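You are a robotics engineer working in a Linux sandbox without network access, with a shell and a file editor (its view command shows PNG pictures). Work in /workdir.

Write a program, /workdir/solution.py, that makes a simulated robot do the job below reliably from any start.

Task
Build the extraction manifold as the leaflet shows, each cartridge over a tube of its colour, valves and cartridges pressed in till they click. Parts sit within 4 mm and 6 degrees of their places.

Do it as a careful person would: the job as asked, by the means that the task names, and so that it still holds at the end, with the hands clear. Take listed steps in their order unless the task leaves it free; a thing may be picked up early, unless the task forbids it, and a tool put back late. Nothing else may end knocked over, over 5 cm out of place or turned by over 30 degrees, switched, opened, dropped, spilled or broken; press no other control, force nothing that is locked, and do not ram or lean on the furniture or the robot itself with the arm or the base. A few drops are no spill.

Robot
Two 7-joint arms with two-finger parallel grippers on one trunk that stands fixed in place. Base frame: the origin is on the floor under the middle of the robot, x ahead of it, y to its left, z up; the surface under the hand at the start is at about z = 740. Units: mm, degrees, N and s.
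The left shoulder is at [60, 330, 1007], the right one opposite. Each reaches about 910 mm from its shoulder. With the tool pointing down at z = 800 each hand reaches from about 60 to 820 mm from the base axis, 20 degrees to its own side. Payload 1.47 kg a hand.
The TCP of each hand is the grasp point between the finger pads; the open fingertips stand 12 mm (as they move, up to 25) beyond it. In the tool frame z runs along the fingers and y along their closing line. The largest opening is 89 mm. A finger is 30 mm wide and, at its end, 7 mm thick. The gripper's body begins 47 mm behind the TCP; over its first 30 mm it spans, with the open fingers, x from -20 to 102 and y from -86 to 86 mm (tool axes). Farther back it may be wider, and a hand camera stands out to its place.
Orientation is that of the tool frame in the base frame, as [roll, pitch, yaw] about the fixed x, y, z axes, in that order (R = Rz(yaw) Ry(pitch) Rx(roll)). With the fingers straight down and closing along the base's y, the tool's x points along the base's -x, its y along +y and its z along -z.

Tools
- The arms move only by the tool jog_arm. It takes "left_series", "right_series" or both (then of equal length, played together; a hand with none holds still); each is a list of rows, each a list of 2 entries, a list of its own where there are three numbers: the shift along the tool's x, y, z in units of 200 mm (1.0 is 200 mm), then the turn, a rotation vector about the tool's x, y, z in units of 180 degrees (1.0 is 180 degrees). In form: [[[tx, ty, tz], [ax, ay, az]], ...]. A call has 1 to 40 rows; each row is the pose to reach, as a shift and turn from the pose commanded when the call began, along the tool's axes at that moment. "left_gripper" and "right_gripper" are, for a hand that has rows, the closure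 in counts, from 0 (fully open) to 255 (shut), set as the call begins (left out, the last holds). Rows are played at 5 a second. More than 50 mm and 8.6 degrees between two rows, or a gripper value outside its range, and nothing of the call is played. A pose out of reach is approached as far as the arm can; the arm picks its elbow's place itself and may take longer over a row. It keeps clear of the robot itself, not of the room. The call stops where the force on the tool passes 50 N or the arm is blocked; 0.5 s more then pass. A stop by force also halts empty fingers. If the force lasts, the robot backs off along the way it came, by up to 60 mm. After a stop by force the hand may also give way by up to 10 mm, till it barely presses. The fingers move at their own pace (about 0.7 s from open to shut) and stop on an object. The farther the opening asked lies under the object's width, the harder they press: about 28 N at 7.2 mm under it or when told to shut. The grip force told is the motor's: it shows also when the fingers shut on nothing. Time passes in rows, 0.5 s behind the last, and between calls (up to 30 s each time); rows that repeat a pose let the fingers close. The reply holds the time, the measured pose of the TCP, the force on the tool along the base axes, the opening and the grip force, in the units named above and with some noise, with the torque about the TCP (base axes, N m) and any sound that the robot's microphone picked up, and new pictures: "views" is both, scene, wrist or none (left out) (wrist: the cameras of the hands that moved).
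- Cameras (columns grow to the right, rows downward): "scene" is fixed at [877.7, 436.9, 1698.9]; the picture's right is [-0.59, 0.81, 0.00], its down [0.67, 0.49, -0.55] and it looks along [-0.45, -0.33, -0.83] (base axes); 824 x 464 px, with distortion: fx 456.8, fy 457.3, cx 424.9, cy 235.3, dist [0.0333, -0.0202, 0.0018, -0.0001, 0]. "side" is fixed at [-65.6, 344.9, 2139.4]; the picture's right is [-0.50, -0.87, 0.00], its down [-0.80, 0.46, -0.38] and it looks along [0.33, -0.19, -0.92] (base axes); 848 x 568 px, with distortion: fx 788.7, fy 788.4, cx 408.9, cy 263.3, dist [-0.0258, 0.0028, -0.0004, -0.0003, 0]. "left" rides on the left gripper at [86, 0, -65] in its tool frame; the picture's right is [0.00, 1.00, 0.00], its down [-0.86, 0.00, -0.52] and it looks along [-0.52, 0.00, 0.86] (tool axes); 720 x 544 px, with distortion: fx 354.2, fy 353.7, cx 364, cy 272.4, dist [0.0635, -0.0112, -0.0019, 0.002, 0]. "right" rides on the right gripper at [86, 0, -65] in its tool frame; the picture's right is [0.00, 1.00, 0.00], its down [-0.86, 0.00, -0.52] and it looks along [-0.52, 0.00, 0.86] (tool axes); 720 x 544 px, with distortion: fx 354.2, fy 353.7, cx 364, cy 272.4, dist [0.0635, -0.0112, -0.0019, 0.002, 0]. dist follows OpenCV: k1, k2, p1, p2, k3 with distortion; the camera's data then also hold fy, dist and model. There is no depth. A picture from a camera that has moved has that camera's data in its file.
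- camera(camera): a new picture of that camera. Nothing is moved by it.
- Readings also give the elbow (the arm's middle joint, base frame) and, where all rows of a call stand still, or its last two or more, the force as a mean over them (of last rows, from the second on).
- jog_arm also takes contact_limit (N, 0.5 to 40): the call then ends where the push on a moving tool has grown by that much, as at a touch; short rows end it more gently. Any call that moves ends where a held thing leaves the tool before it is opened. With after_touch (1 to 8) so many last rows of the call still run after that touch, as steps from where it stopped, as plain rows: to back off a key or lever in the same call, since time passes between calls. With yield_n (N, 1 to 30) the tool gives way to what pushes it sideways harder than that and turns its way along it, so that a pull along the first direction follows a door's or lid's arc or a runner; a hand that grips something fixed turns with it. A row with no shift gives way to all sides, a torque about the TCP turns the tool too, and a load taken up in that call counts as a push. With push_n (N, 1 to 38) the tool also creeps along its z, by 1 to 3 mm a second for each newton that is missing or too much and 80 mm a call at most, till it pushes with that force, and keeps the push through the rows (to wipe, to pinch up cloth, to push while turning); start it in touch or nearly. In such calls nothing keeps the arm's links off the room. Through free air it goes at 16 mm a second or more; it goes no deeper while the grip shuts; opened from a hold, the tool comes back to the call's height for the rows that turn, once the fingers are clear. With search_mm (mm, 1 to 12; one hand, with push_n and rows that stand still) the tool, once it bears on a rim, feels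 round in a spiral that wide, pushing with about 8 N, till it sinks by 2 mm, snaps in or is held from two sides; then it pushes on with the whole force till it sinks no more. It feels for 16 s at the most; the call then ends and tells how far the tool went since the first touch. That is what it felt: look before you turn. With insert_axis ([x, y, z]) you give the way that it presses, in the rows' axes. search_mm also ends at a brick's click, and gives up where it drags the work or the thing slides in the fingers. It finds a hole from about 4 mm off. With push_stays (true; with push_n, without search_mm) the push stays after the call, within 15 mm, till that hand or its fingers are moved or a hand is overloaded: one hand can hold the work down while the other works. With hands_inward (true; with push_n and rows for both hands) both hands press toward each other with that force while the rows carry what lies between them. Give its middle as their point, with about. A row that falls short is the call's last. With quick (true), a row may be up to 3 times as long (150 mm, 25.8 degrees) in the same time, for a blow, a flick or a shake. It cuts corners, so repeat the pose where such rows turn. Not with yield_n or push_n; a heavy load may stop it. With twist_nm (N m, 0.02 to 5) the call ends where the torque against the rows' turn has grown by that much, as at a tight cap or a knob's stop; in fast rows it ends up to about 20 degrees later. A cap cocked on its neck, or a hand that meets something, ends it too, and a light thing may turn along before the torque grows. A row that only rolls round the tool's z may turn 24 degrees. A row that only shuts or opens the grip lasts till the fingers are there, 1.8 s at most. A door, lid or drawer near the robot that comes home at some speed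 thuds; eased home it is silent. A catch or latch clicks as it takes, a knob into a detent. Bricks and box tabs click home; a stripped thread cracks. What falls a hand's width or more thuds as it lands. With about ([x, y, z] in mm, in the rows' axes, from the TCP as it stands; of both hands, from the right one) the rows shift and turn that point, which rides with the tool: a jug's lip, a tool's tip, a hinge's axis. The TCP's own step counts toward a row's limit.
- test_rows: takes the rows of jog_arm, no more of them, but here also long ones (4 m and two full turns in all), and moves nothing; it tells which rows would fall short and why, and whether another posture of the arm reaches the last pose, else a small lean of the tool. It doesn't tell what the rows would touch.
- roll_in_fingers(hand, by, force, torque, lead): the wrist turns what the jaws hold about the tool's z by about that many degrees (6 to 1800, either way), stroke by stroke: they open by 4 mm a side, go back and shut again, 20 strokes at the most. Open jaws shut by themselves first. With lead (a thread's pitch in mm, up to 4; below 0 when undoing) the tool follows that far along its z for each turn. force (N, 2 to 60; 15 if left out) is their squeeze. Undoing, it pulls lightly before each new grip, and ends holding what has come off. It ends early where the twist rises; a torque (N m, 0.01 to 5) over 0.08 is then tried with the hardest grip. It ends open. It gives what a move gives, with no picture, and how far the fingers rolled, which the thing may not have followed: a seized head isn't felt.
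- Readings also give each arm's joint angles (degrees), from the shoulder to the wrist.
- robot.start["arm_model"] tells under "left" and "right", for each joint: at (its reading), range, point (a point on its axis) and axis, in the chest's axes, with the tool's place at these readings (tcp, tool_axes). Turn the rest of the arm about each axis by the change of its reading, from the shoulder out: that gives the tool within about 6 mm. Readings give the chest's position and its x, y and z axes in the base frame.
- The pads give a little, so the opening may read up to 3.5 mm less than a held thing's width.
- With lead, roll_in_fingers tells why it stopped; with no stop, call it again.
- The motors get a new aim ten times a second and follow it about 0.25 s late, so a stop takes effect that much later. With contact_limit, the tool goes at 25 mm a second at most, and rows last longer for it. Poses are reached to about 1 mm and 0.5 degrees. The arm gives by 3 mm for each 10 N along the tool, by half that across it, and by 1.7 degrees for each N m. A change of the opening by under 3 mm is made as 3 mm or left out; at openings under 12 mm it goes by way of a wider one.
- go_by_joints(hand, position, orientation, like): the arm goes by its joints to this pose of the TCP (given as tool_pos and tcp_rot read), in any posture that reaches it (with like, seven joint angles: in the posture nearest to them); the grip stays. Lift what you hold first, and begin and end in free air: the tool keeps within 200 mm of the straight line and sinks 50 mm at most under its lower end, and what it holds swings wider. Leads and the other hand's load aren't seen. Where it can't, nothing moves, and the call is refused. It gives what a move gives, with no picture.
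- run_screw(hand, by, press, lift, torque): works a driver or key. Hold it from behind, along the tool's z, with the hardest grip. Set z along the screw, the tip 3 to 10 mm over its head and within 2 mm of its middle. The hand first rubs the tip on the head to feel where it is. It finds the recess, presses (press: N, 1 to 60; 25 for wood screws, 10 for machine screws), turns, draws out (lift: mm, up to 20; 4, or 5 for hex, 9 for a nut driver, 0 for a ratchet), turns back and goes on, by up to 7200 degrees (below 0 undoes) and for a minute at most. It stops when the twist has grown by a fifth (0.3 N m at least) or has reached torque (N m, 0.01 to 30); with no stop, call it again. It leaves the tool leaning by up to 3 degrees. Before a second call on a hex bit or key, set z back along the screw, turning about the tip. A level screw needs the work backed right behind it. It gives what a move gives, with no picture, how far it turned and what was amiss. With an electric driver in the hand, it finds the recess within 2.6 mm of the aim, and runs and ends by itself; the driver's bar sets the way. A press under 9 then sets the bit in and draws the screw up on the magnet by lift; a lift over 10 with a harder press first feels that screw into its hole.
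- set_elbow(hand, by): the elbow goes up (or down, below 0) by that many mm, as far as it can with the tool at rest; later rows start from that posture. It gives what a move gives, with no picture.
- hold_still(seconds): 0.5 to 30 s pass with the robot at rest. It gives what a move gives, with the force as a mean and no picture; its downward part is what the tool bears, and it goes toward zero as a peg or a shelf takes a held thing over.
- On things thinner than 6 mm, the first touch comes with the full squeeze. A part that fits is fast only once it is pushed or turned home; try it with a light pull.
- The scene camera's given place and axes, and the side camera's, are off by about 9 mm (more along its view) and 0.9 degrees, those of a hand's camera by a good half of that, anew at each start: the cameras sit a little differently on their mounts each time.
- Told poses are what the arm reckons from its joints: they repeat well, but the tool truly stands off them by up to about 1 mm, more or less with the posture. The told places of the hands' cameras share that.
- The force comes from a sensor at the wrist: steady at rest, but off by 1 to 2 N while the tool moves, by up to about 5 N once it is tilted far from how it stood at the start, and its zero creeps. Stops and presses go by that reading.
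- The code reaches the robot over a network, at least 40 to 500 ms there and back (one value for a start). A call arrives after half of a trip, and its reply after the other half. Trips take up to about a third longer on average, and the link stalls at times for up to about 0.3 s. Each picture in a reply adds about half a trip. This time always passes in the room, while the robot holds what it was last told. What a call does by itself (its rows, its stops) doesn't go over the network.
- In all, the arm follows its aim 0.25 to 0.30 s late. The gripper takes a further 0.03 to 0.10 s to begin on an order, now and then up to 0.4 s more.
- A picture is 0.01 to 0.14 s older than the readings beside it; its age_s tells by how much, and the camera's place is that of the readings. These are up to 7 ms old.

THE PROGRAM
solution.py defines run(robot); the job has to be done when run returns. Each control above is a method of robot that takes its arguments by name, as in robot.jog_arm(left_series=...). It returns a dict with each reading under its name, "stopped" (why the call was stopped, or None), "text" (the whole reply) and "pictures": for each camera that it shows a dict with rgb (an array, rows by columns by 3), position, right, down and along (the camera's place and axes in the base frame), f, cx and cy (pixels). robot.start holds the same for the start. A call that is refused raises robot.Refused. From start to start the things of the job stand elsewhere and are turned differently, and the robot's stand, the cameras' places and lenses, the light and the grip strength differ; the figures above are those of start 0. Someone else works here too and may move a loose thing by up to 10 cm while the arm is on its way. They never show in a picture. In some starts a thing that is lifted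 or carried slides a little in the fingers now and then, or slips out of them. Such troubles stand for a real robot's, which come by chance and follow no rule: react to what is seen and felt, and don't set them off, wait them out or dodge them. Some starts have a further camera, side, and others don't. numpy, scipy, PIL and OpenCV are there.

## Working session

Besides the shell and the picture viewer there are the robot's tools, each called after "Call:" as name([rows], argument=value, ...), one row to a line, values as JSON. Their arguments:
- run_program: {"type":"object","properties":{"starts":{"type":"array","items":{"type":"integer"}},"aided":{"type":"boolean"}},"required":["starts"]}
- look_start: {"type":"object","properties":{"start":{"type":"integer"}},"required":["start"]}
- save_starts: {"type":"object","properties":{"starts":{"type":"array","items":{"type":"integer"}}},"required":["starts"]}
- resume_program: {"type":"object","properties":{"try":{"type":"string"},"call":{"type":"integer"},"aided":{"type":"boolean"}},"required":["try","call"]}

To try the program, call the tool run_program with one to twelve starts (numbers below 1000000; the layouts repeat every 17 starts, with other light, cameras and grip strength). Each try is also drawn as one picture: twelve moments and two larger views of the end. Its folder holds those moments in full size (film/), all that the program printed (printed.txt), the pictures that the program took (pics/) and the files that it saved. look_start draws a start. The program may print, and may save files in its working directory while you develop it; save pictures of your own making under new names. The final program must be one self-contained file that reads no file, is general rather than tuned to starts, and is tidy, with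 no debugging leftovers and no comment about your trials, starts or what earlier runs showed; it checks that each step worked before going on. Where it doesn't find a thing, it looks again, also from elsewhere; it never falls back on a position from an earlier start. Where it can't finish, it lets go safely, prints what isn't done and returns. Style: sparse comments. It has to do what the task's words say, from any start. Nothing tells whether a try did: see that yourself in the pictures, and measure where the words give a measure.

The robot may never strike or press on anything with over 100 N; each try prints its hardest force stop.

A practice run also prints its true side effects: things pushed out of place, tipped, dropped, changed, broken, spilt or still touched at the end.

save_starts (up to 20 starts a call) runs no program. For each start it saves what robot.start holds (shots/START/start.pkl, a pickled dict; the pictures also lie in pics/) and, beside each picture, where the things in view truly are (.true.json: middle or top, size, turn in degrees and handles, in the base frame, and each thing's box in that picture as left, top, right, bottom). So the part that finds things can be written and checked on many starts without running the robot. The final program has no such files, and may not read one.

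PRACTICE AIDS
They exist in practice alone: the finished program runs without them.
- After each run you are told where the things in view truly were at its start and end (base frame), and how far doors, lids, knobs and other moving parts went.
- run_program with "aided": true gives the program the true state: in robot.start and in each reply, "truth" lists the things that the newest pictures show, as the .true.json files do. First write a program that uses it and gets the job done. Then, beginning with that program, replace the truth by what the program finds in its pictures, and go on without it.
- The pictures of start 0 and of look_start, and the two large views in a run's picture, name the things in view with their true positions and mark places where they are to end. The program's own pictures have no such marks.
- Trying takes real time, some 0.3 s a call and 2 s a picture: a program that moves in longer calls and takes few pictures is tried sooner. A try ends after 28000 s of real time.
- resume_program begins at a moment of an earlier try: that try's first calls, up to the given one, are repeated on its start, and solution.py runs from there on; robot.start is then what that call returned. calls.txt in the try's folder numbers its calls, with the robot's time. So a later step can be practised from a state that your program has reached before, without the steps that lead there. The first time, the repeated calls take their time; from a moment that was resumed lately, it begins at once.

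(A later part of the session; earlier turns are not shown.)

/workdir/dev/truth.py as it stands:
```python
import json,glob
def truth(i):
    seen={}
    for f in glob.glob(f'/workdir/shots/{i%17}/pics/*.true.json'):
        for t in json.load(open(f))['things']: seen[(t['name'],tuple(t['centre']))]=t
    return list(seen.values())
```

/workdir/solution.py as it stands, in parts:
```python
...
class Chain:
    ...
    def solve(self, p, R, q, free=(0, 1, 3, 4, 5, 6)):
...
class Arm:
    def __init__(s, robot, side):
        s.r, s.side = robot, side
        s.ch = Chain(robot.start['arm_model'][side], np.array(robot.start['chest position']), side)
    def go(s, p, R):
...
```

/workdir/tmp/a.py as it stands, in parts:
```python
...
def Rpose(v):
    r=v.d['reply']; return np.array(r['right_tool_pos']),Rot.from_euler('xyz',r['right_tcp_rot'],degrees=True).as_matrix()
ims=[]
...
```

View /workdir/tmp/m.png

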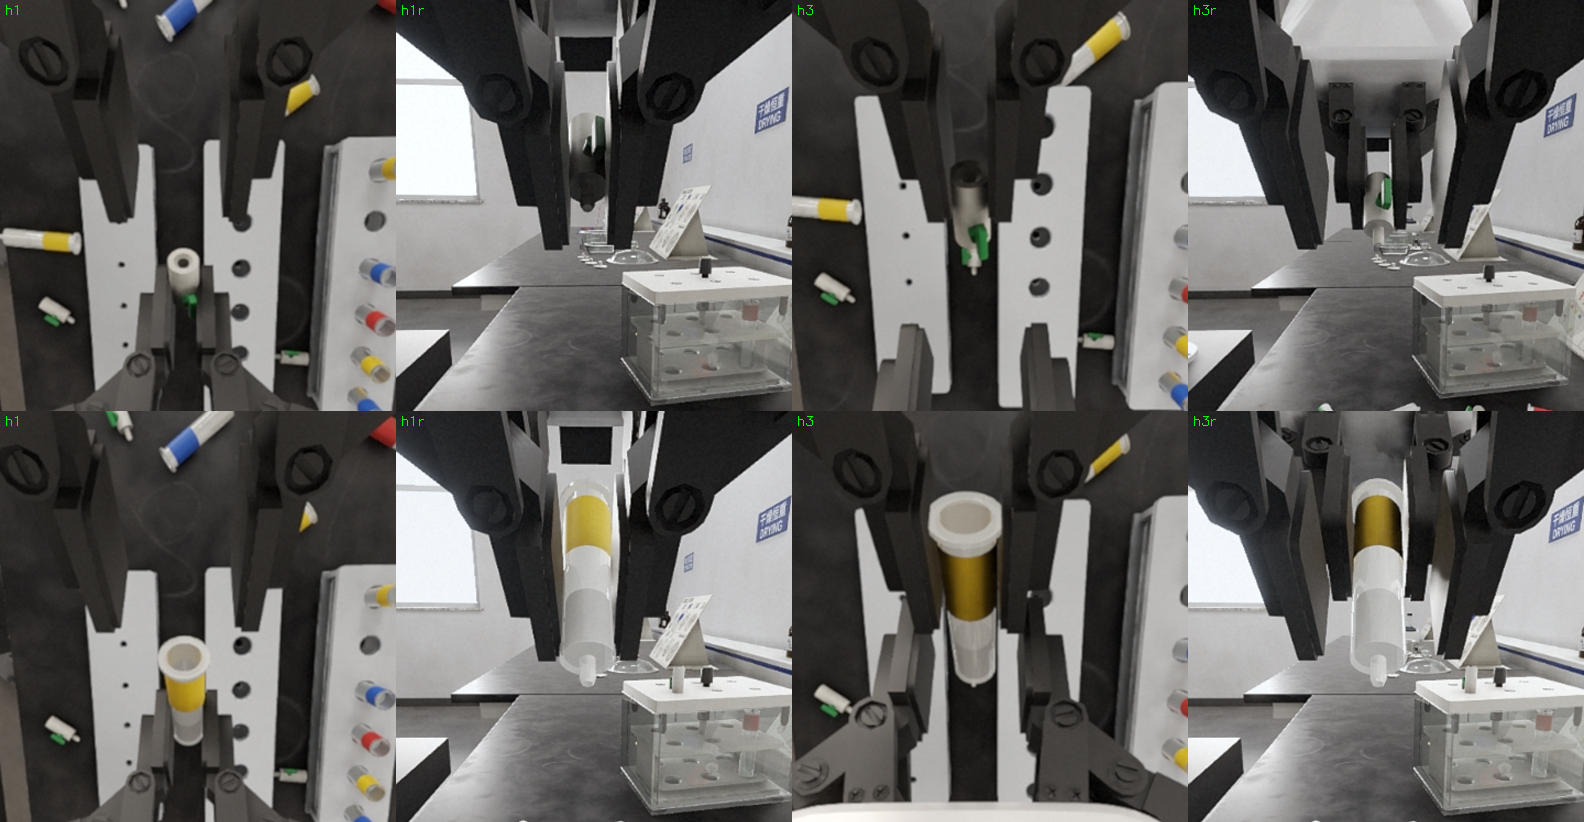

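```bash
cd /workdir
cat > build.py <<'E'
import glob
open('/workdir/solution.py', 'w').write('\n\n'.join(open(f).read() for f in sorted(glob.glob('/workdir/src/*.py'))))
E
cat > src/a_geometry.py <<'E'
"""Builds the extraction manifold: rack, tubes, lid, valves, cartridges.

The left hand assembles. The right hand picks lying parts up and hands them over.
Units are mm, degrees and N.
"""
import itertools

import cv2
import numpy as np
from scipy import ndimage
from scipy.optimize import least_squares
from scipy.spatial.transform import Rotation

TABLE = 740.0
X, Y, Z = np.eye(3)


# ---------------------------------------------------------------- geometry

def length(v):
    return np.linalg.norm(v, axis=-1)


def unit(v):
    v = np.asarray(v, float)
    return v / (length(v)[..., None] + 1e-12)


def dot(a, b):
    return (a * b).sum(-1)


def cross(a, b):
    return a[..., [1, 2, 0]] * b[..., [2, 0, 1]] - a[..., [2, 0, 1]] * b[..., [1, 2, 0]]


def turn(axis, degrees=1.0):
    return cv2.Rodrigues(np.asarray(axis, float) * np.radians(degrees))[0]


def rotvec(R):
    return Rotation.from_matrix(R).as_rotvec(degrees=True)


def wrap(degrees):
    return (degrees + 180.0) % 360.0 - 180.0


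def heading(v):
    return np.degrees(np.arctan2(v[1], v[0]))


def frame(z, x):
    """Axes with the given z, and with x as near to the given one as can be."""
    z = unit(z)
    x = unit(x - z * (z @ x))
    return np.c_[x, cross(z, x), z]


def downward(yaw, lean=0.0):
    """Tool axes with the fingers down; the camera looks toward `yaw`, and so does the lean."""
    return turn(Z, yaw) @ turn(Y, -lean) @ np.diag([-1.0, 1.0, -1.0])


class Pose:
    def __init__(self, p=(0, 0, 0), R=np.eye(3)):
        self.p, self.R = np.array(p, float), R

    def __matmul__(self, other):
        return Pose(self(other.p), self.R @ other.R)

    def __add__(self, shift):
        return Pose(self.p + shift, self.R)

    def __call__(self, points):
        return self.p + np.asarray(points) @ self.R.T

    def local(self, points):
        return (points - self.p) @ self.R

    def inverse(self):
        return Pose(-self.p @ self.R, self.R.T)

    @property
    def yaw(self):
        return heading(self.R[:, 0])


def standing(x, y, yaw, z=TABLE):
    return Pose((x, y, z), turn(Z, yaw))


class Box:
    def __init__(self, pose, half):
        self.pose, self.half = pose, half

    def moved(self, pose):
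        return Box(pose @ self.pose, self.half)

    def distance(self, points):
        d = np.abs(self.pose.local(points)) - self.half
        return length(np.maximum(d, 0)) + np.minimum(d.max(-1), 0)

    def hides(self, eye, points):
        start = self.pose.local(eye)
        way = self.pose.local(points) - start + 1e-9
        a, b = (-self.half - start) / way, (self.half - start) / way
        near, far = np.minimum(a, b).max(-1), np.maximum(a, b).min(-1)
        return (near < far) & (far > 0) & ((1 - near) * length(way) > 1.0)

    def skin(self, spacing):
        ticks = [np.linspace(-h, h, int(np.ceil(2 * h / spacing)) + 1) for h in self.half]
        points = np.stack(np.meshgrid(*ticks), -1).reshape(-1, 3)
        return self.pose(points[(np.abs(points) > self.half - 1e-6).any(1)])


def span(x, y, z, R=np.eye(3)):
    """A box from its range along each axis; a single number is a half width."""
    ranges = np.array([(-r, r) if np.isscalar(r) else sorted(r) for r in (x, y, z)], float)
    return Box(Pose(R @ ranges.mean(1), R), (ranges[:, 1] - ranges[:, 0]) / 2)


def clearance(points, boxes, most=200.0):
    """Each point's distance from the nearest box."""
    flat = points.reshape(-1, 3)
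    middle = (flat.min(0) + flat.max(0)) / 2
    reach = length(flat.max(0) - middle) + most
    least = np.full(points.shape[:-1], most)
    for box in boxes:
        if box.distance(middle) < reach:
            least = np.minimum(least, box.distance(points))
    return least
E
cat > src/b_shapes.py <<'E'
# ---------------------------------------------------------------- shapes

GREY, RED, YELLOW, BLUE, GREEN, OWN = range(6)
COLOURS = {RED: "red", YELLOW: "yellow", BLUE: "blue"}
COLUMNS = {RED: -46.0, YELLOW: 0.0, BLUE: 46.0}
GRID = [(x, y) for y in (24.0, -24.0) for x in COLUMNS.values()]
ROW = [(x, 0.0) for x in np.arange(-100.0, 101.0, 40.0)]
LENS = Pose((86.4, 0, -65.8), np.array([[0, -0.8555, -0.5179], [1, 0, 0], [0, -0.5179, 0.8555]]))
LENS_TILT = 31.2


def edge(points, tangent, outward, channel, face, other=None):
    """Samples of an edge whose inside is high in `channel`.

    With two faces it shows as an outline; with one it is a mark on that face.
    """
    columns = points, tangent, outward, face, -np.asarray(face) * 0 if other is None else other
    return np.c_[np.hstack(np.broadcast_arrays(*map(np.atleast_2d, columns))),
                 np.full(len(points), channel)]


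def line(a, b, spacing):
    count = max(1, round(length(b - a) / spacing))
    return a + (np.arange(count)[:, None] + 0.5) / count * (b - a)


def spokes(count, offset=0.0):
    angles = 2 * np.pi * (np.arange(count) + offset) / count
    return np.c_[np.cos(angles), np.sin(angles), np.zeros(count)]


def box_edges(box, channel, spacing, trim=0.5, axes=(0, 1, 2)):
    rows = []
    for i, s, t in itertools.product(axes, (-1, 1), (-1, 1)):
        j, k = (i + 1) % 3, (i + 2) % 3
        along, a, b = box.pose.R[:, i], s * box.pose.R[:, j], t * box.pose.R[:, k]
        middle = box.pose.p + a * box.half[j] + b * box.half[k]
        end = along * (box.half[i] - trim)
        rows.append(edge(line(middle - end, middle + end, spacing), along, a + b, channel, a, b))
    return rows


def rectangle(middle, u, v, channel, face, spacing, sign=1):
    return [edge(line(middle + s * a - 0.85 * b, middle + s * a + 0.85 * b, spacing), unit(b),
                 sign * s * unit(a), channel, face)
            for a, b in ((u, v), (v, u)) for s in (-1, 1)]


def holes(places, z, radius, face=Z, sign=-1):
    out = spokes(12)
    return [edge(radius * out + (x, y, z), cross(Z, out), sign * out, GREY, face) for x, y in places]


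class Shape:
    """A thing that stands on the bench; its origin is under its middle."""

    def __init__(self, name, top, half, boxes, edges, places=(), knob=None, opaque=None):
        self.name, self.top, self.half, self.places, self.knob = name, top, half, places, knob
        self.boxes = boxes + ([span(7, 7, (top, knob))] if knob else [])
        self.opaque = self.boxes if opaque is None else opaque
        self.edges = np.vstack(edges)
        self.points = np.vstack([box.skin(15) for box in self.boxes])

    def hides(self, eye, points):
        if not self.knob:
            return np.zeros(len(points), bool)
        return span(9, 9, (self.top + 1, self.knob + 2)).hides(eye, points)


def plate(name, half, top, thick, places, radius, knob=None):
    outline = box_edges(span(*half, (top - thick, top)), GREY, 9, trim=8, axes=(0, 1))
    return Shape(name, top, half, [span(*half, (0, top))], outline + holes(places, top, radius),
                 places, knob)


def tank():
    walls = [span((s * 75, s * 83), 58, (0, 113)) for s in (-1, 1)]
    walls += [span(83, (s * 50, s * 58), (0, 113)) for s in (-1, 1)]
    fittings = span(66, (-88, -58), (0, 70))
    edges = rectangle(113 * Z, 83 * X, 58 * Y, GREY, Z, 6) + rectangle(113 * Z, 75 * X, 50 * Y, GREY, Z, 6, -1)
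    for (colour, x), face in itertools.product(COLUMNS.items(), (-Y, Y)):
        edges += rectangle(np.array([x, -58, 99]), 12 * X, 8 * Z, colour, face, 5)
    return Shape("tank", 113, (83, 58), walls + [fittings, span(83, 58, (0, 11))], edges)


def leaflet():
    slope = turn(X, 57.5)
    board = span(210, (0, 297), (-3, 4), slope).moved(Pose((0, -20, 0)))
    edges = [edge(line(np.array([-205, -20, 3]), np.array([205, -20, 3]), 12), X, -Y, GREY, Z)]
    for s in (-1, 1):
        corner = np.array([s * 210, -20, 5])
        edges.append(edge(line(corner, corner + 200 * slope[:, 1], 12), slope[:, 1], s * X, GREY, slope[:, 2]))
    return Shape("leaflet", 3, (210, 20), [board, span(210, (-20, 172), (0, 6)), span(210, (135, 172), (0, 250))], edges)


class Rod:
    """A round part. Its origin is the middle of its top; z runs to its tip and x to its tap."""

    def __init__(self, name, sections, radius, mark, rest, tap=None, bore=None):
        self.name, self.sections, self.radius, self.rest, self.tap = name, sections, radius, rest, tap
        self.mark = np.array(mark, float)
        self.length = sections[-1][1]
        self.boxes = [span(r, r, (a, b)) for a, b, r, _ in sections] + ([tap] if tap else [])
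        self.opaque = []
        self.points = np.vstack([r * spokes(8) + s * Z for a, b, r, _ in sections
                                 for s in np.linspace(a, b, 2 + int((b - a) / 12))]
                                + ([tap.skin(14)] if tap else []))
        edges = box_edges(tap, GREEN, 1.5) if tap else []
        edges += holes([(0, 0)], 0, bore, -Z) if bore else []
        out, before, after = spokes(32), spokes(32, -0.5), spokes(32, 0.5)
        for a, b, r, channel in sections:
            if channel is None:
                continue
            edges += [edge(r * out + s, Z, out, channel, before, after) for s in line(a * Z, b * Z, 2.5)]
            for s, end in ((a, -Z), (b, Z)):
                rim = r * out + s * Z
                if channel == OWN:
                    edges.append(edge(rim, cross(Z, out), end, OWN, out))
                elif self.radius_at(s + end[2] * 0.1) < r - 0.5:
                    edges.append(edge(rim, cross(Z, out), out + end, channel, out, end))
        self.edges = np.vstack(edges)

    def radius_at(self, s):
        return sum(r * ((s >= a) & (s < b)) for a, b, r, _ in self.sections)

    def hides(self, eye, points):
        way = points + np.array([1.5, 3, 5, 8, 12, 17, 23, 30])[:, None, None] * unit(eye - points)
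        hidden = (length(way[..., :2]) < self.radius_at(way[..., 2]) - 0.4).any(0)
        return hidden | Box(self.tap.pose, self.tap.half - 0.3).hides(eye, points) if self.tap else hidden


TANK = tank()
LEAFLET = leaflet()
RACK = plate("rack", (73.5, 48.5), 58, 4, GRID, 9, knob=96)
LID = plate("lid", (83, 58), 38.2, 13, GRID, 5.25, knob=59)
LOW_STAND = plate("valve stand", (125, 32), 20, 8, ROW, 2.6)
HIGH_STAND = plate("stand", (125, 32), 48.5, 8, ROW, 9)
VALVE = Rod("valve", [(0, 27, 6, GREY), (27, 35, 2, GREY)], 6, (11, 0, 20), (6, 0),
            tap=span((9, 13), 1.5, (13, 27)), bore=2.2)
CARTRIDGE = Rod("cartridge", [(0, 2, 10, GREY), (2, 10, 7.8, GREY), (10, 32, 7.9, OWN), (32, 66, 7.8, GREY),
                              (66, 74, 2, GREY)], 7.8, (0, 0, 21), (9.8, 1.8))
TUBE = Rod("tube", [(0, 4, 8, None), (4, 22, 8, OWN), (22, 85, 8, None)], 8, (0, 0, 13), (8, 0))


class Thing:
    def __init__(self, shape, pose, colour=GREY):
        self.shape, self.pose, self.colour = shape, pose, colour
        self.support = self.seen = 0.0

    def __str__(self):
        return f"{COLOURS.get(self.colour, '')} {self.shape.name}".strip()

    def at(self, pose):
        return Thing(self.shape, pose, self.colour)

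    def boxes(self):
        return [box.moved(self.pose) for box in self.shape.boxes]

    def places(self):
        return self.pose([(x, y, self.shape.top) for x, y in self.shape.places])


def screens(things):
    return [box.moved(thing.pose) for thing in things for box in thing.shape.opaque]


def fingertip(width):
    """How far the fingers stand beyond the TCP; they swing on 56 mm links."""
    return np.sqrt(56 ** 2 - (width / 2 - 8.5) ** 2) - 30.6


def gripper(width):
    """Boxes in the tool frame: first the fingers, then the body and the camera."""
    tip, w = fingertip(width), width / 2
    boxes = []
    for s in (-1, 1):
        boxes += [span(15, (s * w, s * (w + 4)), (tip - 42, tip)),
                  span(8, (s * w, s * (w + 7.5)), (tip - 42, tip)),
                  span(8, (s * w, s * (w + 13)), (tip - 42, tip - 14)),
                  span(13, (s * (w + 1), s * (w + 20)), (tip - 58, tip - 38)),
                  span(15, (s * 8, s * max(56, w + 32)), (-55, tip - 56))]
    return boxes + [span(21, 56, (-77, -47)), span((-62, 46), 54, (-260, -72)), span((46, 106), 24, (-112, -54))]
E
cat > src/c_vision.py <<'E'
# ---------------------------------------------------------------- vision

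def channels(rgb):
    r, g, b = np.moveaxis(rgb.astype(np.float32), -1, 0)
    return np.stack([(r + g + b) / 3, r - np.maximum(g, b), np.minimum(r, g) - b,
                     b - np.maximum(r, g), g - np.maximum(r, b)])


def vividness(rgb):
    return channels(rgb) / (rgb.max(-1) + 25.0)


def mounted(told, mount):
    return told @ Pose(mount[:3], turn(mount[3:]))


class View:
    """An undistorted hand-camera picture; `mount` is that camera's correction, shared by its views."""

    def __init__(self, picture, mount, fingers):
        self.K = np.array([[picture["f"], 0, picture["cx"]], [0, picture["fy"], picture["cy"]], [0, 0, 1]])
        size = picture["rgb"].shape[1::-1]
        maps = cv2.initUndistortRectifyMap(self.K, np.array(picture["dist"]), None, self.K, size, cv2.CV_32FC1)
        self.rgb = cv2.remap(picture["rgb"], *maps, cv2.INTER_CUBIC, borderMode=cv2.BORDER_REPLICATE)
        self.margin = np.array([26, 14])
        axes = np.c_[picture["right"], picture["down"], picture["along"]]
        self.told = Pose(picture["position"], Rotation.from_matrix(axes).as_matrix())
        self.mount, self.fingers = mount, fingers

    @property
    def pose(self):
        return mounted(self.told, self.mount)

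    def project(self, points, pose=None):
        q = (pose or self.pose).local(points) @ self.K.T
        return q[..., :2] / np.maximum(q[..., 2:], 1.0)

    def ray(self, pixel):
        return unit(self.pose.R @ np.linalg.solve(self.K, np.r_[pixel, 1]))

    def shows(self, points, boxes=()):
        uv, eye = self.project(points), self.pose.p
        shown = ((uv > self.margin) & (uv < self.rgb.shape[1::-1] - self.margin)).all(-1)
        for box in (*self.fingers, *boxes):
            if shown.any():
                shown[shown] = ~box.hides(eye, points[shown])
        return shown

    def sample(self, uv):
        return cv2.remap(self.rgb, uv.astype(np.float32), None, cv2.INTER_LINEAR,
                         borderMode=cv2.BORDER_REPLICATE)


def plan(middle, half, step, z):
    x, y = np.meshgrid(*(m + np.arange(-h, h + step / 2, step) for m, h in zip(middle, half)))
    return np.stack([x, y, np.full_like(x, z)], -1)


def outline_field(views, grid):
    """Low inside bright outlines that lie in the grid's plane, high just outside them."""
    total, count = np.zeros((2, *grid.shape[:2]), np.float32), 0.5
    for view in views:
        shown = ndimage.binary_erosion(view.shows(grid), iterations=3, border_value=1)
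        grey = np.log(view.sample(view.project(grid)).mean(-1, dtype=np.float32) + 30)
        slope = np.array(np.gradient(cv2.GaussianBlur(grey, None, 0.8)))
        total += shown * slope / (np.hypot(*slope) + 0.06)
        count = count + shown
    total /= count
    return cv2.GaussianBlur(np.gradient(total[0], axis=0) + np.gradient(total[1], axis=1), None, 0.7)


def locate(shape, views, middle, half, yaws, count=1, step=2.0):
    """The likeliest places of a shape's outline around `middle`."""
    radius = int(np.hypot(*shape.half) / step) + 2
    grid = plan(middle, np.add(half, radius * step), step, TABLE + shape.top)
    field = outline_field(views, grid).astype(np.float32)
    around = plan((0, 0), (radius * step,) * 2, step, 0)
    scores = []
    for yaw in yaws:
        inside = (shape.half - np.abs(around @ turn(Z, yaw))[..., :2]).min(-1)
        template = np.clip(inside / step + 0.5, 0, 1)
        if shape is TANK:
            template -= np.clip((inside - 8) / step + 0.5, 0, 1)
        scores.append(-cv2.matchTemplate(field, template.astype(np.float32), cv2.TM_CCORR))
    best, which = np.max(scores, 0), np.argmax(scores, 0)
    places = grid[radius:-radius, radius:-radius]
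    found = []
    for _ in range(count):
        peak = np.unravel_index(best.argmax(), best.shape)
        found.append(Thing(shape, standing(*places[peak][:2], yaws[which[peak]])))
        best[length(places - places[peak]) < 25] = -np.inf
    return found


def match_edges(view, thing, pose, reach, boxes):
    """For each visible edge sample: its place, image normal, the pixel found and how clearly."""
    rows = thing.shape.edges
    eye = pose.local(view.pose.p)
    sight = unit(eye - rows[:, :3])
    first, second = dot(sight, rows[:, 9:12]), dot(sight, rows[:, 12:15])
    rows = rows[np.where(rows[:, 12:15].any(1), first * second < 0, first > 0.3)]
    rows = rows[~thing.shape.hides(eye, rows[:, :3]) & view.shows(pose(rows[:, :3]), boxes)]
    if not len(rows):
        return None
    uv = view.project(pose(rows[:, :3]))
    along = unit(view.project(pose(rows[:, :3] + 0.1 * rows[:, 3:6])) - uv)
    normal = along[:, ::-1] * (1, -1)
    normal *= np.sign(dot(normal, view.project(pose(rows[:, :3] + 0.1 * rows[:, 6:9])) - uv))[:, None]
    pixels = max(1.5, reach * view.K[0, 0] / np.median(length(eye - rows[:, :3])))
    offsets = np.arange(-np.ceil(pixels) - 2, np.ceil(pixels) + 2.1, 0.5)
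    across = uv[:, None] + offsets[:, None] * normal[:, None]
    rgb = np.mean([view.sample(across + s * along[:, None]) for s in (-0.8, 0, 0.8)], 0)
    channel = np.where(rows[:, 15] == OWN, thing.colour, rows[:, 15]).astype(int)
    index = np.arange(len(rows))
    fall = -2 * ndimage.gaussian_filter1d(channels(rgb)[channel, index], 1.4, order=1, mode="nearest")
    peaks = fall * (fall >= np.roll(fall, 1, 1)) * (fall >= np.roll(fall, -1, 1)) * (np.abs(offsets) <= pixels)
    best = (np.sqrt(np.maximum(peaks, 0)) * np.exp(-(offsets / pixels) ** 2)).argmax(1).clip(1, len(offsets) - 2)
    a, b, c = (fall[index, best + k] for k in (-1, 0, 1))
    offset = offsets[best] + 0.25 * np.clip((a - c) / np.minimum(a - 2 * b + c, -1e-6), -1, 1)
    clarity = np.clip(peaks[index, best] / (2.5 + 0.035 * rgb.mean(-1)[index, best]) - 0.5, 0, 1)
    return rows[:, :3], normal, uv + offset[:, None] * normal, clarity, pixels


def fit(thing, views, spread, boxes=(), axes=np.eye(3), pivot=None, reaches=(6, 4, 2.5, 1.5, 1)):
    """The thing moved onto its edges in the views.

    `spread` is how far it may shift along, and turn about, `axes`. The result's `support` is the
    share of its visible edges that were found, and `seen` is their number.
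    """
    pivot = thing.pose.p if pivot is None else pivot
    # Each view gets a small image shift and a glare width of its own.
    stiffness = 1 / np.r_[spread, [0.5, 0.5, 0.5] * len(views)] ** 2
    x = np.zeros(len(stiffness))

    def posed():
        R = turn(axes @ x[3:6])
        return Pose(pivot + axes @ x[:3] + R @ (thing.pose.p - pivot), R @ thing.pose.R)

    for reach in reaches:
        matches = [match_edges(view, thing, posed(), reach, boxes) for view in views]
        for _ in range(3):
            H, g, pose = np.diag(stiffness), stiffness * x, posed()
            found = seen = 0
            for k, (view, match) in enumerate(zip(views, matches)):
                if match is None:
                    continue
                local, normal, target, clarity, pixels = match
                points, own = pose(local), slice(6 + 3 * k, 9 + 3 * k)
                uv = view.project(points)
                slope = np.stack([dot(normal, view.project(points + 0.01 * e) - uv) for e in np.eye(3)], 1) / 0.01
                J = np.zeros((len(points), len(x)))
                J[:, :3] = slope @ axes
                J[:, 3:6] = np.radians(cross(points - pivot - axes @ x[:3], slope) @ axes)
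                J[:, own] = np.c_[normal, np.ones(len(points))]
                error = dot(normal, uv - target) + J[:, own] @ x[own]
                weight = clarity / (1 + (error / (0.4 * pixels)) ** 2) ** 2
                H += J.T @ (weight[:, None] * J)
                g += J.T @ (weight * error)
                found += clarity[np.abs(error) < 0.6 * pixels].sum()
                seen += len(points)
            x -= np.linalg.solve(H, g)
    result = thing.at(posed())
    result.support, result.seen = found / max(seen, 1), seen
    return result


def fit_standing(thing, views, boxes=(), give=0.3, **options):
    return fit(thing, views, (8, 8, give, 0.1, 0.1, 4), boxes, **options)


def find_dots(view, thing):
    """Pairs of a place on the thing and the pixel of the dark dot that is seen there."""
    pairs = []
    for local, place in zip(thing.shape.places, thing.places()):
        grid = plan(place[:2], (11, 11), 0.5, place[2])
        if not view.shows(grid[::11, ::11]).all():
            continue
        grey = view.sample(view.project(grid)).mean(-1)
        dark = np.clip(1 - grey / np.percentile(grey, 70), 0.12, 1) - 0.12
        if dark.max() < 0.2:
            continue
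        middle = (grid * dark[..., None]).sum((0, 1)) / dark.sum()
        if dark[length(grid - middle) > 8].sum() < 0.03 * dark.sum():
            pairs.append(((*local, thing.shape.top), view.project(middle)))
    return pairs


def calibrate(views, things):
    """Corrects the mount of the views' camera from the dots on the things; returns the dots that agree."""
    sightings = []
    for view, (k, thing) in itertools.product(views, enumerate(things)):
        if view.shows(thing.places()).sum() >= 3:
            here = locate(thing.shape, [view], thing.pose.p[:2], (26, 26), thing.pose.yaw + np.arange(-4, 5, 2))[0]
            pairs = find_dots(view, fit_standing(here, [view], give=3))
            if len(pairs) >= 3:
                sightings.append((view, k, *map(np.array, zip(*pairs))))
    if len(sightings) < 3:
        return 0

    def errors(x):
        poses = [standing(*place) for place in x[6:].reshape(-1, 3)]
        misses = [view.project(poses[k](local), mounted(view.told, x[:6])) - uv for view, k, local, uv in sightings]
        return np.r_[np.vstack(misses).ravel(), 0.1 * x[:3], x[3:6]]

    start = np.r_[np.zeros(6), np.ravel([(*thing.pose.p[:2], thing.pose.yaw) for thing in things])]
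    x = least_squares(errors, start, loss="soft_l1", f_scale=0.7).x
    views[0].mount[:] = x[:6]
    return int((length(errors(x)[:-6].reshape(-1, 2)) < 1.5).sum())
E
cat > dev/lab.py <<'E'
import glob, pickle, sys, time, json
sys.path.insert(0, '/workdir/dev')
for _f in sorted(glob.glob('/workdir/src/*.py')): exec(compile(open(_f).read(), _f, 'exec'))
np.set_printoptions(precision=2, suppress=True, linewidth=200)
from truth import truth
def load(name, mounts):
    d = pickle.load(open(name + '.pkl', 'rb')); d['rgb'] = cv2.imread(name + '.png')[..., ::-1].copy(); r = d['reply']
    side = min(('left', 'right'), key=lambda s: length(np.array(r[s + '_tool_pos']) - d['position']) if s + '_tool_pos' in r else 1e9)
    side = d.get('side', side)
    tool = Pose(r[side + '_tool_pos'], Rotation.from_euler('xyz', r[side + '_tcp_rot'], degrees=True).as_matrix())
    v = View(d, mounts[side], [b.moved(tool) for b in gripper(r[side + '_width'])[:10]])
    v.tool, v.side, v.name, v.reply = tool, side, name.split('/')[-1], r
    return v
def load_start(i):
    mounts = {'left': np.zeros(6), 'right': np.zeros(6)}
    return {f.split('/')[-1][:-4]: load(f[:-4], mounts) for f in sorted(glob.glob(f'/workdir/data/{i}/*.pkl'))}, mounts
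def draw(view, things=(), boxes=(), k=1, crop=None, occl=(), gamma=.8):
    im = cv2.resize((255 * (view.rgb[..., ::-1] / 255.) ** gamma).astype(np.uint8), None, fx=k, fy=k, interpolation=cv2.INTER_CUBIC)
    px = lambda uv: tuple(np.round((np.array(uv) + .5) * k - .5).astype(int).clip(-9999, 9999).tolist())
    for b in boxes:
        c = np.array(list(itertools.product((-1, 1), repeat=3))); uv = view.project(b.pose(c * b.half))
        for i in range(8):
            for j in range(i):
                if (c[i] != c[j]).sum() == 1: cv2.line(im, px(uv[i]), px(uv[j]), (0, 255, 255), 1)
    for t in things:
        m = match_edges(view, t, t.pose, 1, occl)
        if m is None: continue
        for uv, c in zip(view.project(t.pose(m[0])), m[3]): cv2.circle(im, px(uv), 1, (255, 255, 0) if c > .5 else (255, 0, 255), -1)
    if crop is not None:
        c = px(view.project(np.array(crop[0], float))); im = cv2.getRectSubPix(im, (crop[1], crop[1]), (float(c[0]), float(c[1])))
    cv2.putText(im, view.name, (3, 12), 0, .4, (0, 255, 0)); return im
def sheet(ims, c, out='/workdir/tmp/m.png'):
    ims = list(ims)
    while len(ims) % c: ims.append(ims[0] * 0)
    cv2.imwrite(out, np.vstack([np.hstack(ims[k:k + c]) for k in range(0, len(ims), c)]))
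E
cat > tmp/t1.py <<'E'
exec(open('/workdir/dev/lab.py').read())
BENCH=((520,110),(300,530))
out={}
for i in range(17):
    t0=time.time(); V,M=load_start(i); T=truth(i)
    tubes=[t['centre'] for t in T if 'tube' in t['name']]
    msg=''
    for side,c in (('left','L'),('right','R')):
        sv=[v for n,v in V.items() if n[0]==c and n[1]!='c']; allv=[v for n,v in V.items() if n[0]==c]
        v=V['L1' if c=='L' else 'R1']
        cands=locate(LOW_STAND,[v],(420,-50),(160,260),np.arange(70,111,4),count=4)
        cands=[fit_standing(k,[v],give=3) for k in cands]
        nd=[len(find_dots(v,k)) for k in cands]; st=cands[int(np.argmax(nd))]
        things=[st]
        if c=='L':
            lid=locate(LID,[V['L0']],(450,420),(200,220),np.arange(0,180,4))[0]; things.append(lid)
        n=calibrate(allv,things)
        msg+=f' | {c} {nd} dots {n} {M[side]}'
    out[i]=M
    print(i,msg,round(time.time()-t0,1))
pickle.dump(out,open('/workdir/tmp/mounts.pkl','wb'))
print(np.load('tmp/calL.npy'),np.load('tmp/calR.npy'))
E
python tmp/t1.py
```

```text
0  | L [6, 5, 5, 0] dots 48 [-5.71 -6.91 -3.89  0.2   0.06  0.4 ] | R [6, 4, 5, 3] dots 48 [-0.72  2.77 -1.59  0.32 -0.28  0.5 ] 1.8
1  | L [6, 5, 5, 5] dots 52 [-1.32  2.81  2.82 -0.26  0.54  0.05] | R [6, 5, 5, 5] dots 43 [-3.66 -4.89  8.83  0.04 -0.14  0.2 ] 1.8
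2  | L [6, 5, 5, 2] dots 46 [ 2.76  2.33 -0.11 -0.2   0.73  0.52] | R [0, 6, 5, 0] dots 44 [ -2.42   2.31 -17.4   -0.16   0.08  -0.02] 1.8
3  | L [6, 0, 5, 5] dots 45 [-4.96  3.05  0.1   0.24  0.29 -0.39] | R [6, 2, 0, 5] dots 47 [ 1.46  4.48 -7.18 -0.41  0.15  0.34] 1.8
4  | L [6, 5, 5, 4] dots 50 [-2.01 -6.17 -1.47 -0.54  0.01  0.03] | R [6, 5, 5, 5] dots 47 [ 3.76  1.35  5.54  0.08 -0.05  0.15] 1.9
5  | L [6, 5, 5, 2] dots 45 [-3.66 -1.05  6.19 -0.53 -0.26 -0.16] | R [6, 5, 5, 0] dots 45 [-0.18  5.7  -1.53  0.05  0.53  0.17] 1.8
6  | L [6, 5, 5, 4] dots 56 [-2.59 -0.54 -3.8  -0.06 -0.09  0.06] | R [6, 1, 5, 5] dots 44 [-1.99 -2.6  12.57 -0.31  0.72 -0.41] 1.9
7  | L [6, 2, 5, 1] dots 57 [-1.97  0.13 -7.    0.25 -0.04  0.34] | R [6, 5, 5, 0] dots 47 [ 2.9   2.53 -1.09 -0.31 -0.05 -0.41] 1.9
8  | L [5, 0, 5, 4] dots 48 [ 0.74 -2.29  4.11  0.14 -0.02  0.37] | R [6, 5, 5, 5] dots 45 [ 2.7  -3.02  0.2   0.23  0.14  0.42] 1.9
9  | L [6, 5, 5, 5] dots 44 [ 0.67 -7.67  2.16 -0.64 -0.03  0.76] | R [6, 3, 5, 0] dots 47 [ 2.82 -1.38 -6.4  -0.07 -0.66  0.42] 1.8
10  | L [6, 4, 5, 0] dots 50 [-0.71 -1.04 -2.11  0.14 -0.56  0.05] | R [6, 5, 5, 3] dots 47 [-3.95  2.84  9.64  0.01  0.25  0.2 ] 1.9
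11  | L [6, 5, 5, 4] dots 38 [-5.09 -2.4   4.21 -0.04 -0.53 -0.15] | R [6, 5, 5, 1] dots 45 [-0.06 -4.89 -3.78  0.03 -0.23  0.12] 1.8
12  | L [4, 4, 4, 3] dots 43 [-0.71  1.15 13.97  0.07 -0.22 -0.04] | R [6, 1, 5, 5] dots 45 [-2.11  1.9   7.55 -0.24  0.57 -0.23] 1.9
13  | L [4, 4, 4, 0] dots 49 [ 6.76  3.31 -2.88  0.07  0.22  0.11] | R [6, 4, 5, 0] dots 49 [ 1.12  4.73 -3.6   0.16  0.54 -0.07] 1.9
14  | L [6, 5, 5, 0] dots 55 [-0.3  -2.21 -7.12  0.18  0.72  0.72] | R [6, 5, 1, 0] dots 44 [ 1.28 -3.2  11.61  0.2   0.52  0.66] 1.9
15  | L [6, 1, 5, 4] dots 48 [-4.47 -1.   11.74  0.06  0.1   0.17] | R [6, 5, 5, 1] dots 46 [-0.83 -1.06 -0.37 -0.42 -0.08  0.3 ] 1.9
16  | L [5, 5, 3, 0] dots 45 [-5.41 -1.13 -0.66 -0.4  -0.32  0.62] | R [6, 5, 5, 0] dots 49 [ 1.8   1.84  1.28  0.41 -0.09 -0.44] 1.9
[-5.67 -6.67 -3.93  0.2   0.06  0.37] [ 0.64  3.58 -0.95  0.45 -0.58  1.14]
```

```bash
cd /workdir; cat > src/d_search.py <<'E'
def find_standing(shape, views, others=(), middle=(520, 110), half=(320, 540)):
    """The best supported thing of that shape that stands clear of the others, or None."""
    best, boxes = None, screens(others)
    for guess in locate(shape, views, middle, half, np.arange(0.0, 180.0, 3.0), count=4):
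        if clearance(guess.pose(Z[None]), [box for other in others for box in other.boxes()])[0] < 30:
            continue
        for flip in (0, 180) if shape in (TANK, LEAFLET) else (0,):
            thing = fit_standing(guess.at(guess.pose @ Pose(R=turn(Z, flip))), views, boxes,
                                 give=3 if shape is HIGH_STAND else 0.3)
            if thing.seen > 40 and thing.support > (best.support if best else 0.45):
                best = thing
    return best


def spots(view):
    """Coloured patches in a view: colour, ray and area on a unit sphere."""
    vivid = vividness(cv2.GaussianBlur(view.rgb, None, 0.8))
    for colour in (RED, YELLOW, BLUE, GREEN):
        _, _, stats, middles = cv2.connectedComponentsWithStats((vivid[colour] > 0.2).astype(np.uint8))
        for area, middle in zip(stats[1:, cv2.CC_STAT_AREA], middles[1:]):
            ray = view.ray(middle)
            if area >= 6:
                yield colour, ray, area * (ray @ view.pose.R[:, 2]) ** 3 / view.K[0, 0] ** 2


def lying(shape, yaw, roll=0.0):
    """Axes of a rod at rest with its tip toward `yaw` and its tap rolled away from straight up."""
    return turn(Z, yaw) @ turn(Y, shape.rest[1]) @ frame(X, Z) @ turn(Z, roll)


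def likeness(shape, colour, places, axes, views, boxes):
    """How much the views look like a rod, for each of many poses."""
    middles = [(s, r, channel) for a, b, r, channel in shape.sections if b - a > 5 and channel is not None
               for s in np.linspace(a + 3, b - 3, 1 + int((b - a) / 9))]
    s, r, channel = np.array(middles).T
    core = places[:, None] + s[:, None] * axes[:, None, :, 2]
    mark = places[:, None] + (shape.mark + np.outer((-4, 0, 4), Z)) @ axes.transpose(0, 2, 1)
    ends = places[:, None] + np.outer((-5, shape.length + 5), Z) @ axes.transpose(0, 2, 1)
    total, count = 0.0, 3.0
    for view in views:
        side = unit(cross(axes[:, None, :, 2], core - view.pose.p))
        groups = [core + k * side for k in (r[:, None] * -0.45, r[:, None] * 0.45, -r[:, None] - 3.5, r[:, None] + 3.5)]
        points = np.concatenate([*groups, ends, mark], 1)
        shown, rgb, n = view.shows(points, boxes), view.sample(view.project(points)), len(s)
        vivid = np.clip(vividness(rgb)[colour] / 0.12 - 1, -1, 1)
        grey = np.log(rgb.min(-1) + 20.0)
        inside, outside = np.tile(channel, 2), slice(2 * n, 4 * n)
        lighter = np.clip((grey[:, :2 * n] - grey[:, outside]) / 0.25 - 1, -1, 1)
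        if shape.tap:
            lighter = np.maximum(lighter, np.minimum(vivid[:, :2 * n], 0.5))
        sides = np.where(inside == OWN, np.minimum(vivid[:, :2 * n], -vivid[:, outside]), lighter)
        beyond = np.clip((grey[:, :2 * n].max(1)[:, None] - grey[:, -5:-3]) / 0.3 - 1, -1, 1)
        weight = np.c_[shown[:, :2 * n] & shown[:, outside], shown[:, -5:]]
        total = total + (weight * np.c_[sides, beyond, vivid[:, -3:]]).sum(1)
        count = count + weight.sum(1)
    return total / count


def fit_rod(thing, views, boxes, **options):
    """Fits a rod that lies on something, or stands in a hole."""
    axis = thing.pose.R[:, 2]
    roll = 20 if thing.shape.tap else 0.01
    if axis[2] < -0.9:
        return fit(thing, views, (1.5, 1.5, 3, 1.5, 1.5, roll), boxes, **options)
    middle = thing.pose(thing.shape.length / 2 * Z)
    return fit(thing, views, (1.0, 6, 6, 10, 2, roll), boxes, frame(axis, Z), middle, **options)


def rod_guesses(shape, eye, ray, floor, stands):
    """Poses of a rod whose coloured mark lies on the ray."""
    guesses = []
    for yaw, roll in itertools.product(range(0, 360, 6), (-110, -45, 0, 45, 110) if shape.tap else (0,)):
        R = lying(shape, yaw, roll)
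        mark = R @ shape.mark
        guesses.append(Pose(eye + ray * (floor + shape.rest[0] + mark[2] - eye[2]) / ray[2] - mark, R))
    for stand in stands:
        if (stand.shape is LOW_STAND) == (shape is VALVE):
            for hole, yaw in itertools.product(stand.places(), range(0, 360, 20) if shape.tap else (0,)):
                top = hole[2] + 27 if shape is VALVE else TABLE + 5 + shape.length
                pose = Pose((*hole[:2], top), downward(yaw))
                if length(cross(pose(shape.mark) - eye, ray)) < 12:
                    guesses.append(pose)
    return guesses


def find_rods(shapes, views, scene, known=(), near=None, radius=np.inf):
    """Rods of these shapes that the views show, besides the known ones, the surest first."""
    boxes = screens(scene)
    stands = [thing for thing in scene if thing.shape in (LOW_STAND, HIGH_STAND)]
    patches = []
    for view in views:
        eye = view.pose.p
        for colour, ray, area in spots(view):
            low, high = (eye + ray * (TABLE + h - eye[2]) / min(ray[2], -0.1) for h in (10, 85))
            area *= length(low - eye) ** 2
            on_bench = ray[2] < -0.45 and 170 < low[0] < 930 and -520 < high[1] < 760
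            close = near is None or length(cross(near - eye, ray)) < radius
            if on_bench and close and (8 if colour == GREEN else 60) < area < (300 if colour == GREEN else 1100):
                patches.append((-area * ray[2] ** 4, view, colour, ray, low, high))
    found = []
    for _, view, colour, ray, low, high in sorted(patches, key=lambda patch: -patch[0]):
        eye = view.pose.p
        if any(rod.colour == colour and length(cross(rod.pose(rod.shape.mark) - eye, ray)) < 12
               for rod in (*known, *found)) or not view.shows(high[None], boxes)[0]:
            continue
        trials = []
        for shape in shapes:
            if (shape is VALVE) != (colour == GREEN):
                continue
            guesses = rod_guesses(shape, eye, ray, TABLE, stands)
            guesses = [g for g, ok in zip(guesses, view.shows(np.array([g(shape.mark) for g in guesses]), boxes)) if ok]
            if not guesses:
                continue
            witnesses = [v for v in views if v.shows(np.array([low, high]), boxes).any()]
            witnesses = sorted(witnesses, key=lambda v: (v is not view, length(v.pose.p - low)))[:4]
            scores = likeness(shape, colour, np.array([g.p for g in guesses]), np.array([g.R for g in guesses]),
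                              witnesses, boxes)
            if scores.max() < 0.15:
                continue
            rod = fit_rod(Thing(shape, guesses[scores.argmax()], colour), witnesses, boxes)
            score = likeness(shape, colour, rod.pose.p[None], rod.pose.R[None], witnesses, boxes)[0]
            rod.dbg = (scores.max(), score, rod.support, rod.seen)
            rod.support = (rod.support + score) / 2
            trials.append(rod)
        if trials:
            rod = max(trials, key=lambda trial: trial.support)
            apart = all(length(rod.pose(rod.shape.mark) - other.pose(other.shape.mark)) > 9 for other in (*known, *found))
            if rod.support > 0.4 and apart:
                found.append(rod)
    return sorted(found, key=lambda rod: -rod.support)
E
cat > tmp/t2.py <<'E'
exec(open('/workdir/dev/lab.py').read())
MM=pickle.load(open('/workdir/tmp/mounts.pkl','rb')); out={}
for i in range(17):
    t0=time.time(); V,M=load_start(i); T=truth(i)
    for s in M: M[s][:]=MM[i][s]
    sv=[v for n,v in V.items() if n[1]!='c']; allv=list(V.values())
    S=[]; msg=''
    for shape in (LEAFLET,LOW_STAND,HIGH_STAND,HIGH_STAND,LID,RACK,TANK):
        t=find_standing(shape,sv,S)
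        if t is None: msg+=f' NO {shape.name}'; continue
        S.append(t); msg+=f' {shape.name[:4]} {t.support:.2f}'
        tr=[k for k in T if shape.name in k['name']]
        if tr:
            c=t.pose((0,-15,0)) if shape is TANK else t.pose.p
            dy=wrap(t.pose.yaw-tr[0]['yaw']) if shape is TANK else wrap(2*(t.pose.yaw-tr[0]['yaw']))/2
            msg+='(%.1f %.1f %.1f)'%(*(c[:2]-tr[0]['centre'][:2]),dy)
        if shape is HIGH_STAND: msg+='(z%.1f)'%(t.pose.p[2]-740+48.5)
    out[i]=[(t.shape.name,t.pose.p,t.pose.R) for t in S]
    print(i,msg,round(time.time()-t0,1))
pickle.dump(out,open('/workdir/tmp/scenes.pkl','wb'))
E
python tmp/t2.py
```

```text
0  leaf 0.84 valv 0.96 stan 0.82(z46.1) stan 0.66(z50.7) lid 0.89(-0.3 0.2 0.1) rack 0.86(0.5 -0.2 -0.4) tank 0.80(-0.4 -0.4 -0.4) 12.4
1  leaf 0.72 valv 0.84 stan 0.72(z47.0) stan 0.67(z51.7) lid 0.88(-0.8 0.3 -0.4) rack 0.76(-0.7 -0.0 -0.1) tank 0.86(-0.2 0.3 0.2) 12.4
2  leaf 0.72 valv 0.92 stan 0.82(z45.5) stan 0.64(z50.4) lid 0.93(-1.0 -0.2 -0.4) rack 0.89(-0.8 0.2 0.1) tank 0.80(-0.8 0.2 0.0) 12.6
3  leaf 0.75 valv 0.85 stan 0.77(z46.5) stan 0.70(z51.3) lid 0.97(-0.3 -1.3 -0.4) rack 0.82(-0.7 -0.6 0.2) tank 0.87(-0.3 -0.5 0.4) 12.4
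4  leaf 0.80 valv 0.89 stan 0.81(z46.0) stan 0.70(z50.5) lid 0.98(-1.0 0.4 0.0) rack 0.88(-0.5 1.6 -0.4) tank 0.89(-0.6 0.1 0.2) 12.6
5  leaf 0.88 valv 0.76 stan 0.90(z45.9) stan 0.75(z50.3) lid 0.99(-0.3 -0.5 -0.3) rack 0.90(-0.3 0.3 0.6) tank 0.81(0.5 -0.1 0.3) 12.9
6  leaf 0.72 valv 0.70 stan 0.81(z46.7) stan 0.72(z51.6) lid 0.90(0.1 -0.2 -0.5) rack 0.83(-0.1 -0.2 0.2) tank 0.61(-0.2 -0.1 0.4) 12.6
7  leaf 0.84 valv 0.75 stan 0.90(z46.5) stan 0.74(z51.3) lid 1.00(-0.7 -0.5 -0.3) rack 0.93(-1.2 -1.2 -0.5) tank 0.88(-1.4 -0.8 0.3) 11.8
8  leaf 0.83 valv 0.77 stan 0.91(z46.3) stan 0.68(z51.1) lid 0.97(0.1 0.3 -0.5) rack 0.92(0.3 -0.1 0.3) tank 0.86(0.6 -0.1 0.3) 11.6
9  leaf 0.81 valv 0.94 stan 0.74(z46.7) stan 0.66(z51.4) lid 0.96(1.8 -0.6 0.2) rack 0.77(1.2 -0.9 -0.4) tank 0.90(0.4 -0.0 0.2) 11.7
10  leaf 0.78 valv 0.90 stan 0.78(z45.9) stan 0.70(z50.4) lid 0.91(-0.2 1.2 -0.3) rack 0.82(-0.1 1.8 -0.3) tank 0.76(-0.4 0.4 0.1) 11.6
11  leaf 0.77 valv 0.97 stan 0.77(z46.0) stan 0.75(z50.1) lid 0.92(-1.3 -0.3 0.1) rack 0.85(-0.8 0.2 0.2) tank 0.72(-0.9 -0.3 0.6) 11.8
12  leaf 0.75 valv 0.75 stan 0.89(z46.3) stan 0.74(z50.5) lid 0.87(-1.0 0.2 0.0) rack 0.89(-1.1 -0.1 0.2) tank 0.83(-0.8 -0.5 0.3) 11.4
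13  leaf 0.74 valv 0.96 stan 0.78(z46.3) stan 0.70(z50.9) lid 0.94(-0.6 -0.3 0.1) rack 0.82(-0.7 -0.4 -0.2) tank 0.87(-0.5 0.0 0.1) 11.6
14  leaf 0.79 valv 0.77 stan 0.90(z46.6) stan 0.72(z51.5) lid 0.99(0.1 -1.0 -0.3) rack 0.92(-0.1 -0.7 -0.4) tank 0.84(0.6 -1.3 -0.1) 11.8
15  leaf 0.70 valv 0.91 stan 0.83(z46.8) stan 0.71(z51.5) lid 0.96(1.2 0.4 0.1) rack 0.91(1.2 0.3 0.3) tank 0.88(0.9 -0.5 -0.5) 11.6
16  leaf 0.75 valv 0.90 stan 0.71(z46.4) stan 0.65(z50.6) lid 0.84(-0.2 0.7 0.5) rack 0.76(-0.3 0.1 0.1) tank 0.81(-0.0 0.5 -0.2) 12.2
```

```bash
cd /workdir; cat >> dev/lab.py <<'E'
def load_all(i):
    V, M = load_start(i); MM = pickle.load(open('/workdir/tmp/mounts.pkl', 'rb'))
    for s in M: M[s][:] = MM[i][s]
    shapes = {s.name: s for s in (LEAFLET, LOW_STAND, HIGH_STAND, LID, RACK, TANK)}
    return V, M, [Thing(shapes[n], Pose(p, R)) for n, p, R in pickle.load(open('/workdir/tmp/scenes.pkl', 'rb'))[i]]
def load_rods(i):
    shapes = {s.name: s for s in (VALVE, CARTRIDGE, TUBE)}
    return [Thing(shapes[n], Pose(p, R), c) for n, p, R, c in pickle.load(open(f'/workdir/tmp/rods{i}.pkl', 'rb'))]
def roll_of(t):
    return heading(frame(t.pose.R[:, 2], Z).T @ t.pose.R[:, 0])
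E
cat > tmp/t3.py <<'E'
exec(open('/workdir/dev/lab.py').read())
for i in map(int,sys.argv[2:]):
    t0=time.time(); V,M,S=load_all(i); T=truth(i)
    sv=[v for n,v in V.items() if n[1]!='c']; allv=list(V.values())
    F=find_rods((VALVE,CARTRIDGE,TUBE),allv,S)
    pickle.dump([(t.shape.name,t.pose.p,t.pose.R,t.colour) for t in F],open(f'/workdir/tmp/rods{i}.pkl','wb'))
    print(i,{s.name:(sum(t.shape is s for t in F),round(min([t.support for t in F if t.shape is s]+[1]),2)) for s in (VALVE,CARTRIDGE,TUBE)},round(time.time()-t0,1))
    for t in sorted(F,key=lambda t:t.shape.name):
        c=t.pose((3.5,0,17.5) if t.shape is VALVE else (0,0,t.shape.length/2))
        tr=[k for k in T if t.shape.name in k['name'] and length(c-k['centre'])<15]
        e=(c-tr[0]['centre'],round(wrap(heading(t.pose.R[:,2])-tr[0]['yaw']+(90 if t.shape is VALVE else 0)))) if tr else None
        bad=t.support<.55 or (t.shape is VALVE and (e is None or length(e[0])>2.5 or abs(e[1])>4))
        if sys.argv[1]=='v' or bad: print('   ',t,c.round(),np.array(t.dbg),e,round(roll_of(t)) if t.shape is VALVE else '')
E
python tmp/t3.py v 0
```

```text
0 {'valve': (6, np.float64(0.67)), 'cartridge': (6, np.float64(0.6)), 'tube': (4, np.float64(0.5))} 6.9
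    yellow cartridge [257. -48. 749.] [  0.74   0.8    0.76 567.  ] None 
    blue cartridge [409. 148. 748.] [  0.84   0.76   0.75 240.  ] None 
    red cartridge [581. 137. 749.] [  0.69   0.71   0.78 568.  ] (array([ 0.4 , -0.2 , -0.33]), 0) 
    red cartridge [ 760. -122.  749.] [  0.68   0.72   0.76 570.  ] None 
    blue cartridge [643.  50. 749.] [  0.57   0.68   0.73 473.  ] None 
    yellow cartridge [485.  69. 750.] [  0.82   0.77   0.42 312.  ] None 
    yellow tube [ 555. -150.  790.] [  0.37   0.39   0.9  142.  ] (array([0.27, 0.15, 2.69]), -82) 
    yellow tube [555.  11. 788.] [ 0.25  0.24  0.89 36.  ] (array([-0.25,  0.73,  1.35]), -2) 
    blue tube [555. -70. 790.] [  0.26   0.25   0.82 124.  ] (array([0.07, 0.3 , 2.62]), -78) 
    blue tube [ 555. -190.  790.] [  0.17   0.13   0.86 125.  ] (array([-0.24,  0.28,  2.76]), -118) 
    valve [389. -88. 749.] [  0.92   0.93   0.84 372.  ] (array([0.06, 0.09, 1.05]), 0) 45
    valve [ 266. -121.  749.] [  0.94   0.95   0.79 394.  ] (array([ 0.1 , -0.42,  1.23]), 0) 44
    valve [ 439. -270.  749.] [  0.86   0.82   0.91 193.  ] (array([ 0.67, -0.21,  1.06]), -1) 45
    valve [493. 151. 749.] [  0.88   0.86   0.82 213.  ] (array([0.75, 1.12, 0.67]), 0) 45
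    valve [339. 159. 748.] [  0.84   0.8    0.87 151.  ] (array([-0.95,  2.74,  0.05]), 0) 45
    valve [ 509. -168.  749.] [  0.82   0.72   0.62 133.  ] (array([ 7.09, -0.23,  0.65]), 1) 49
```

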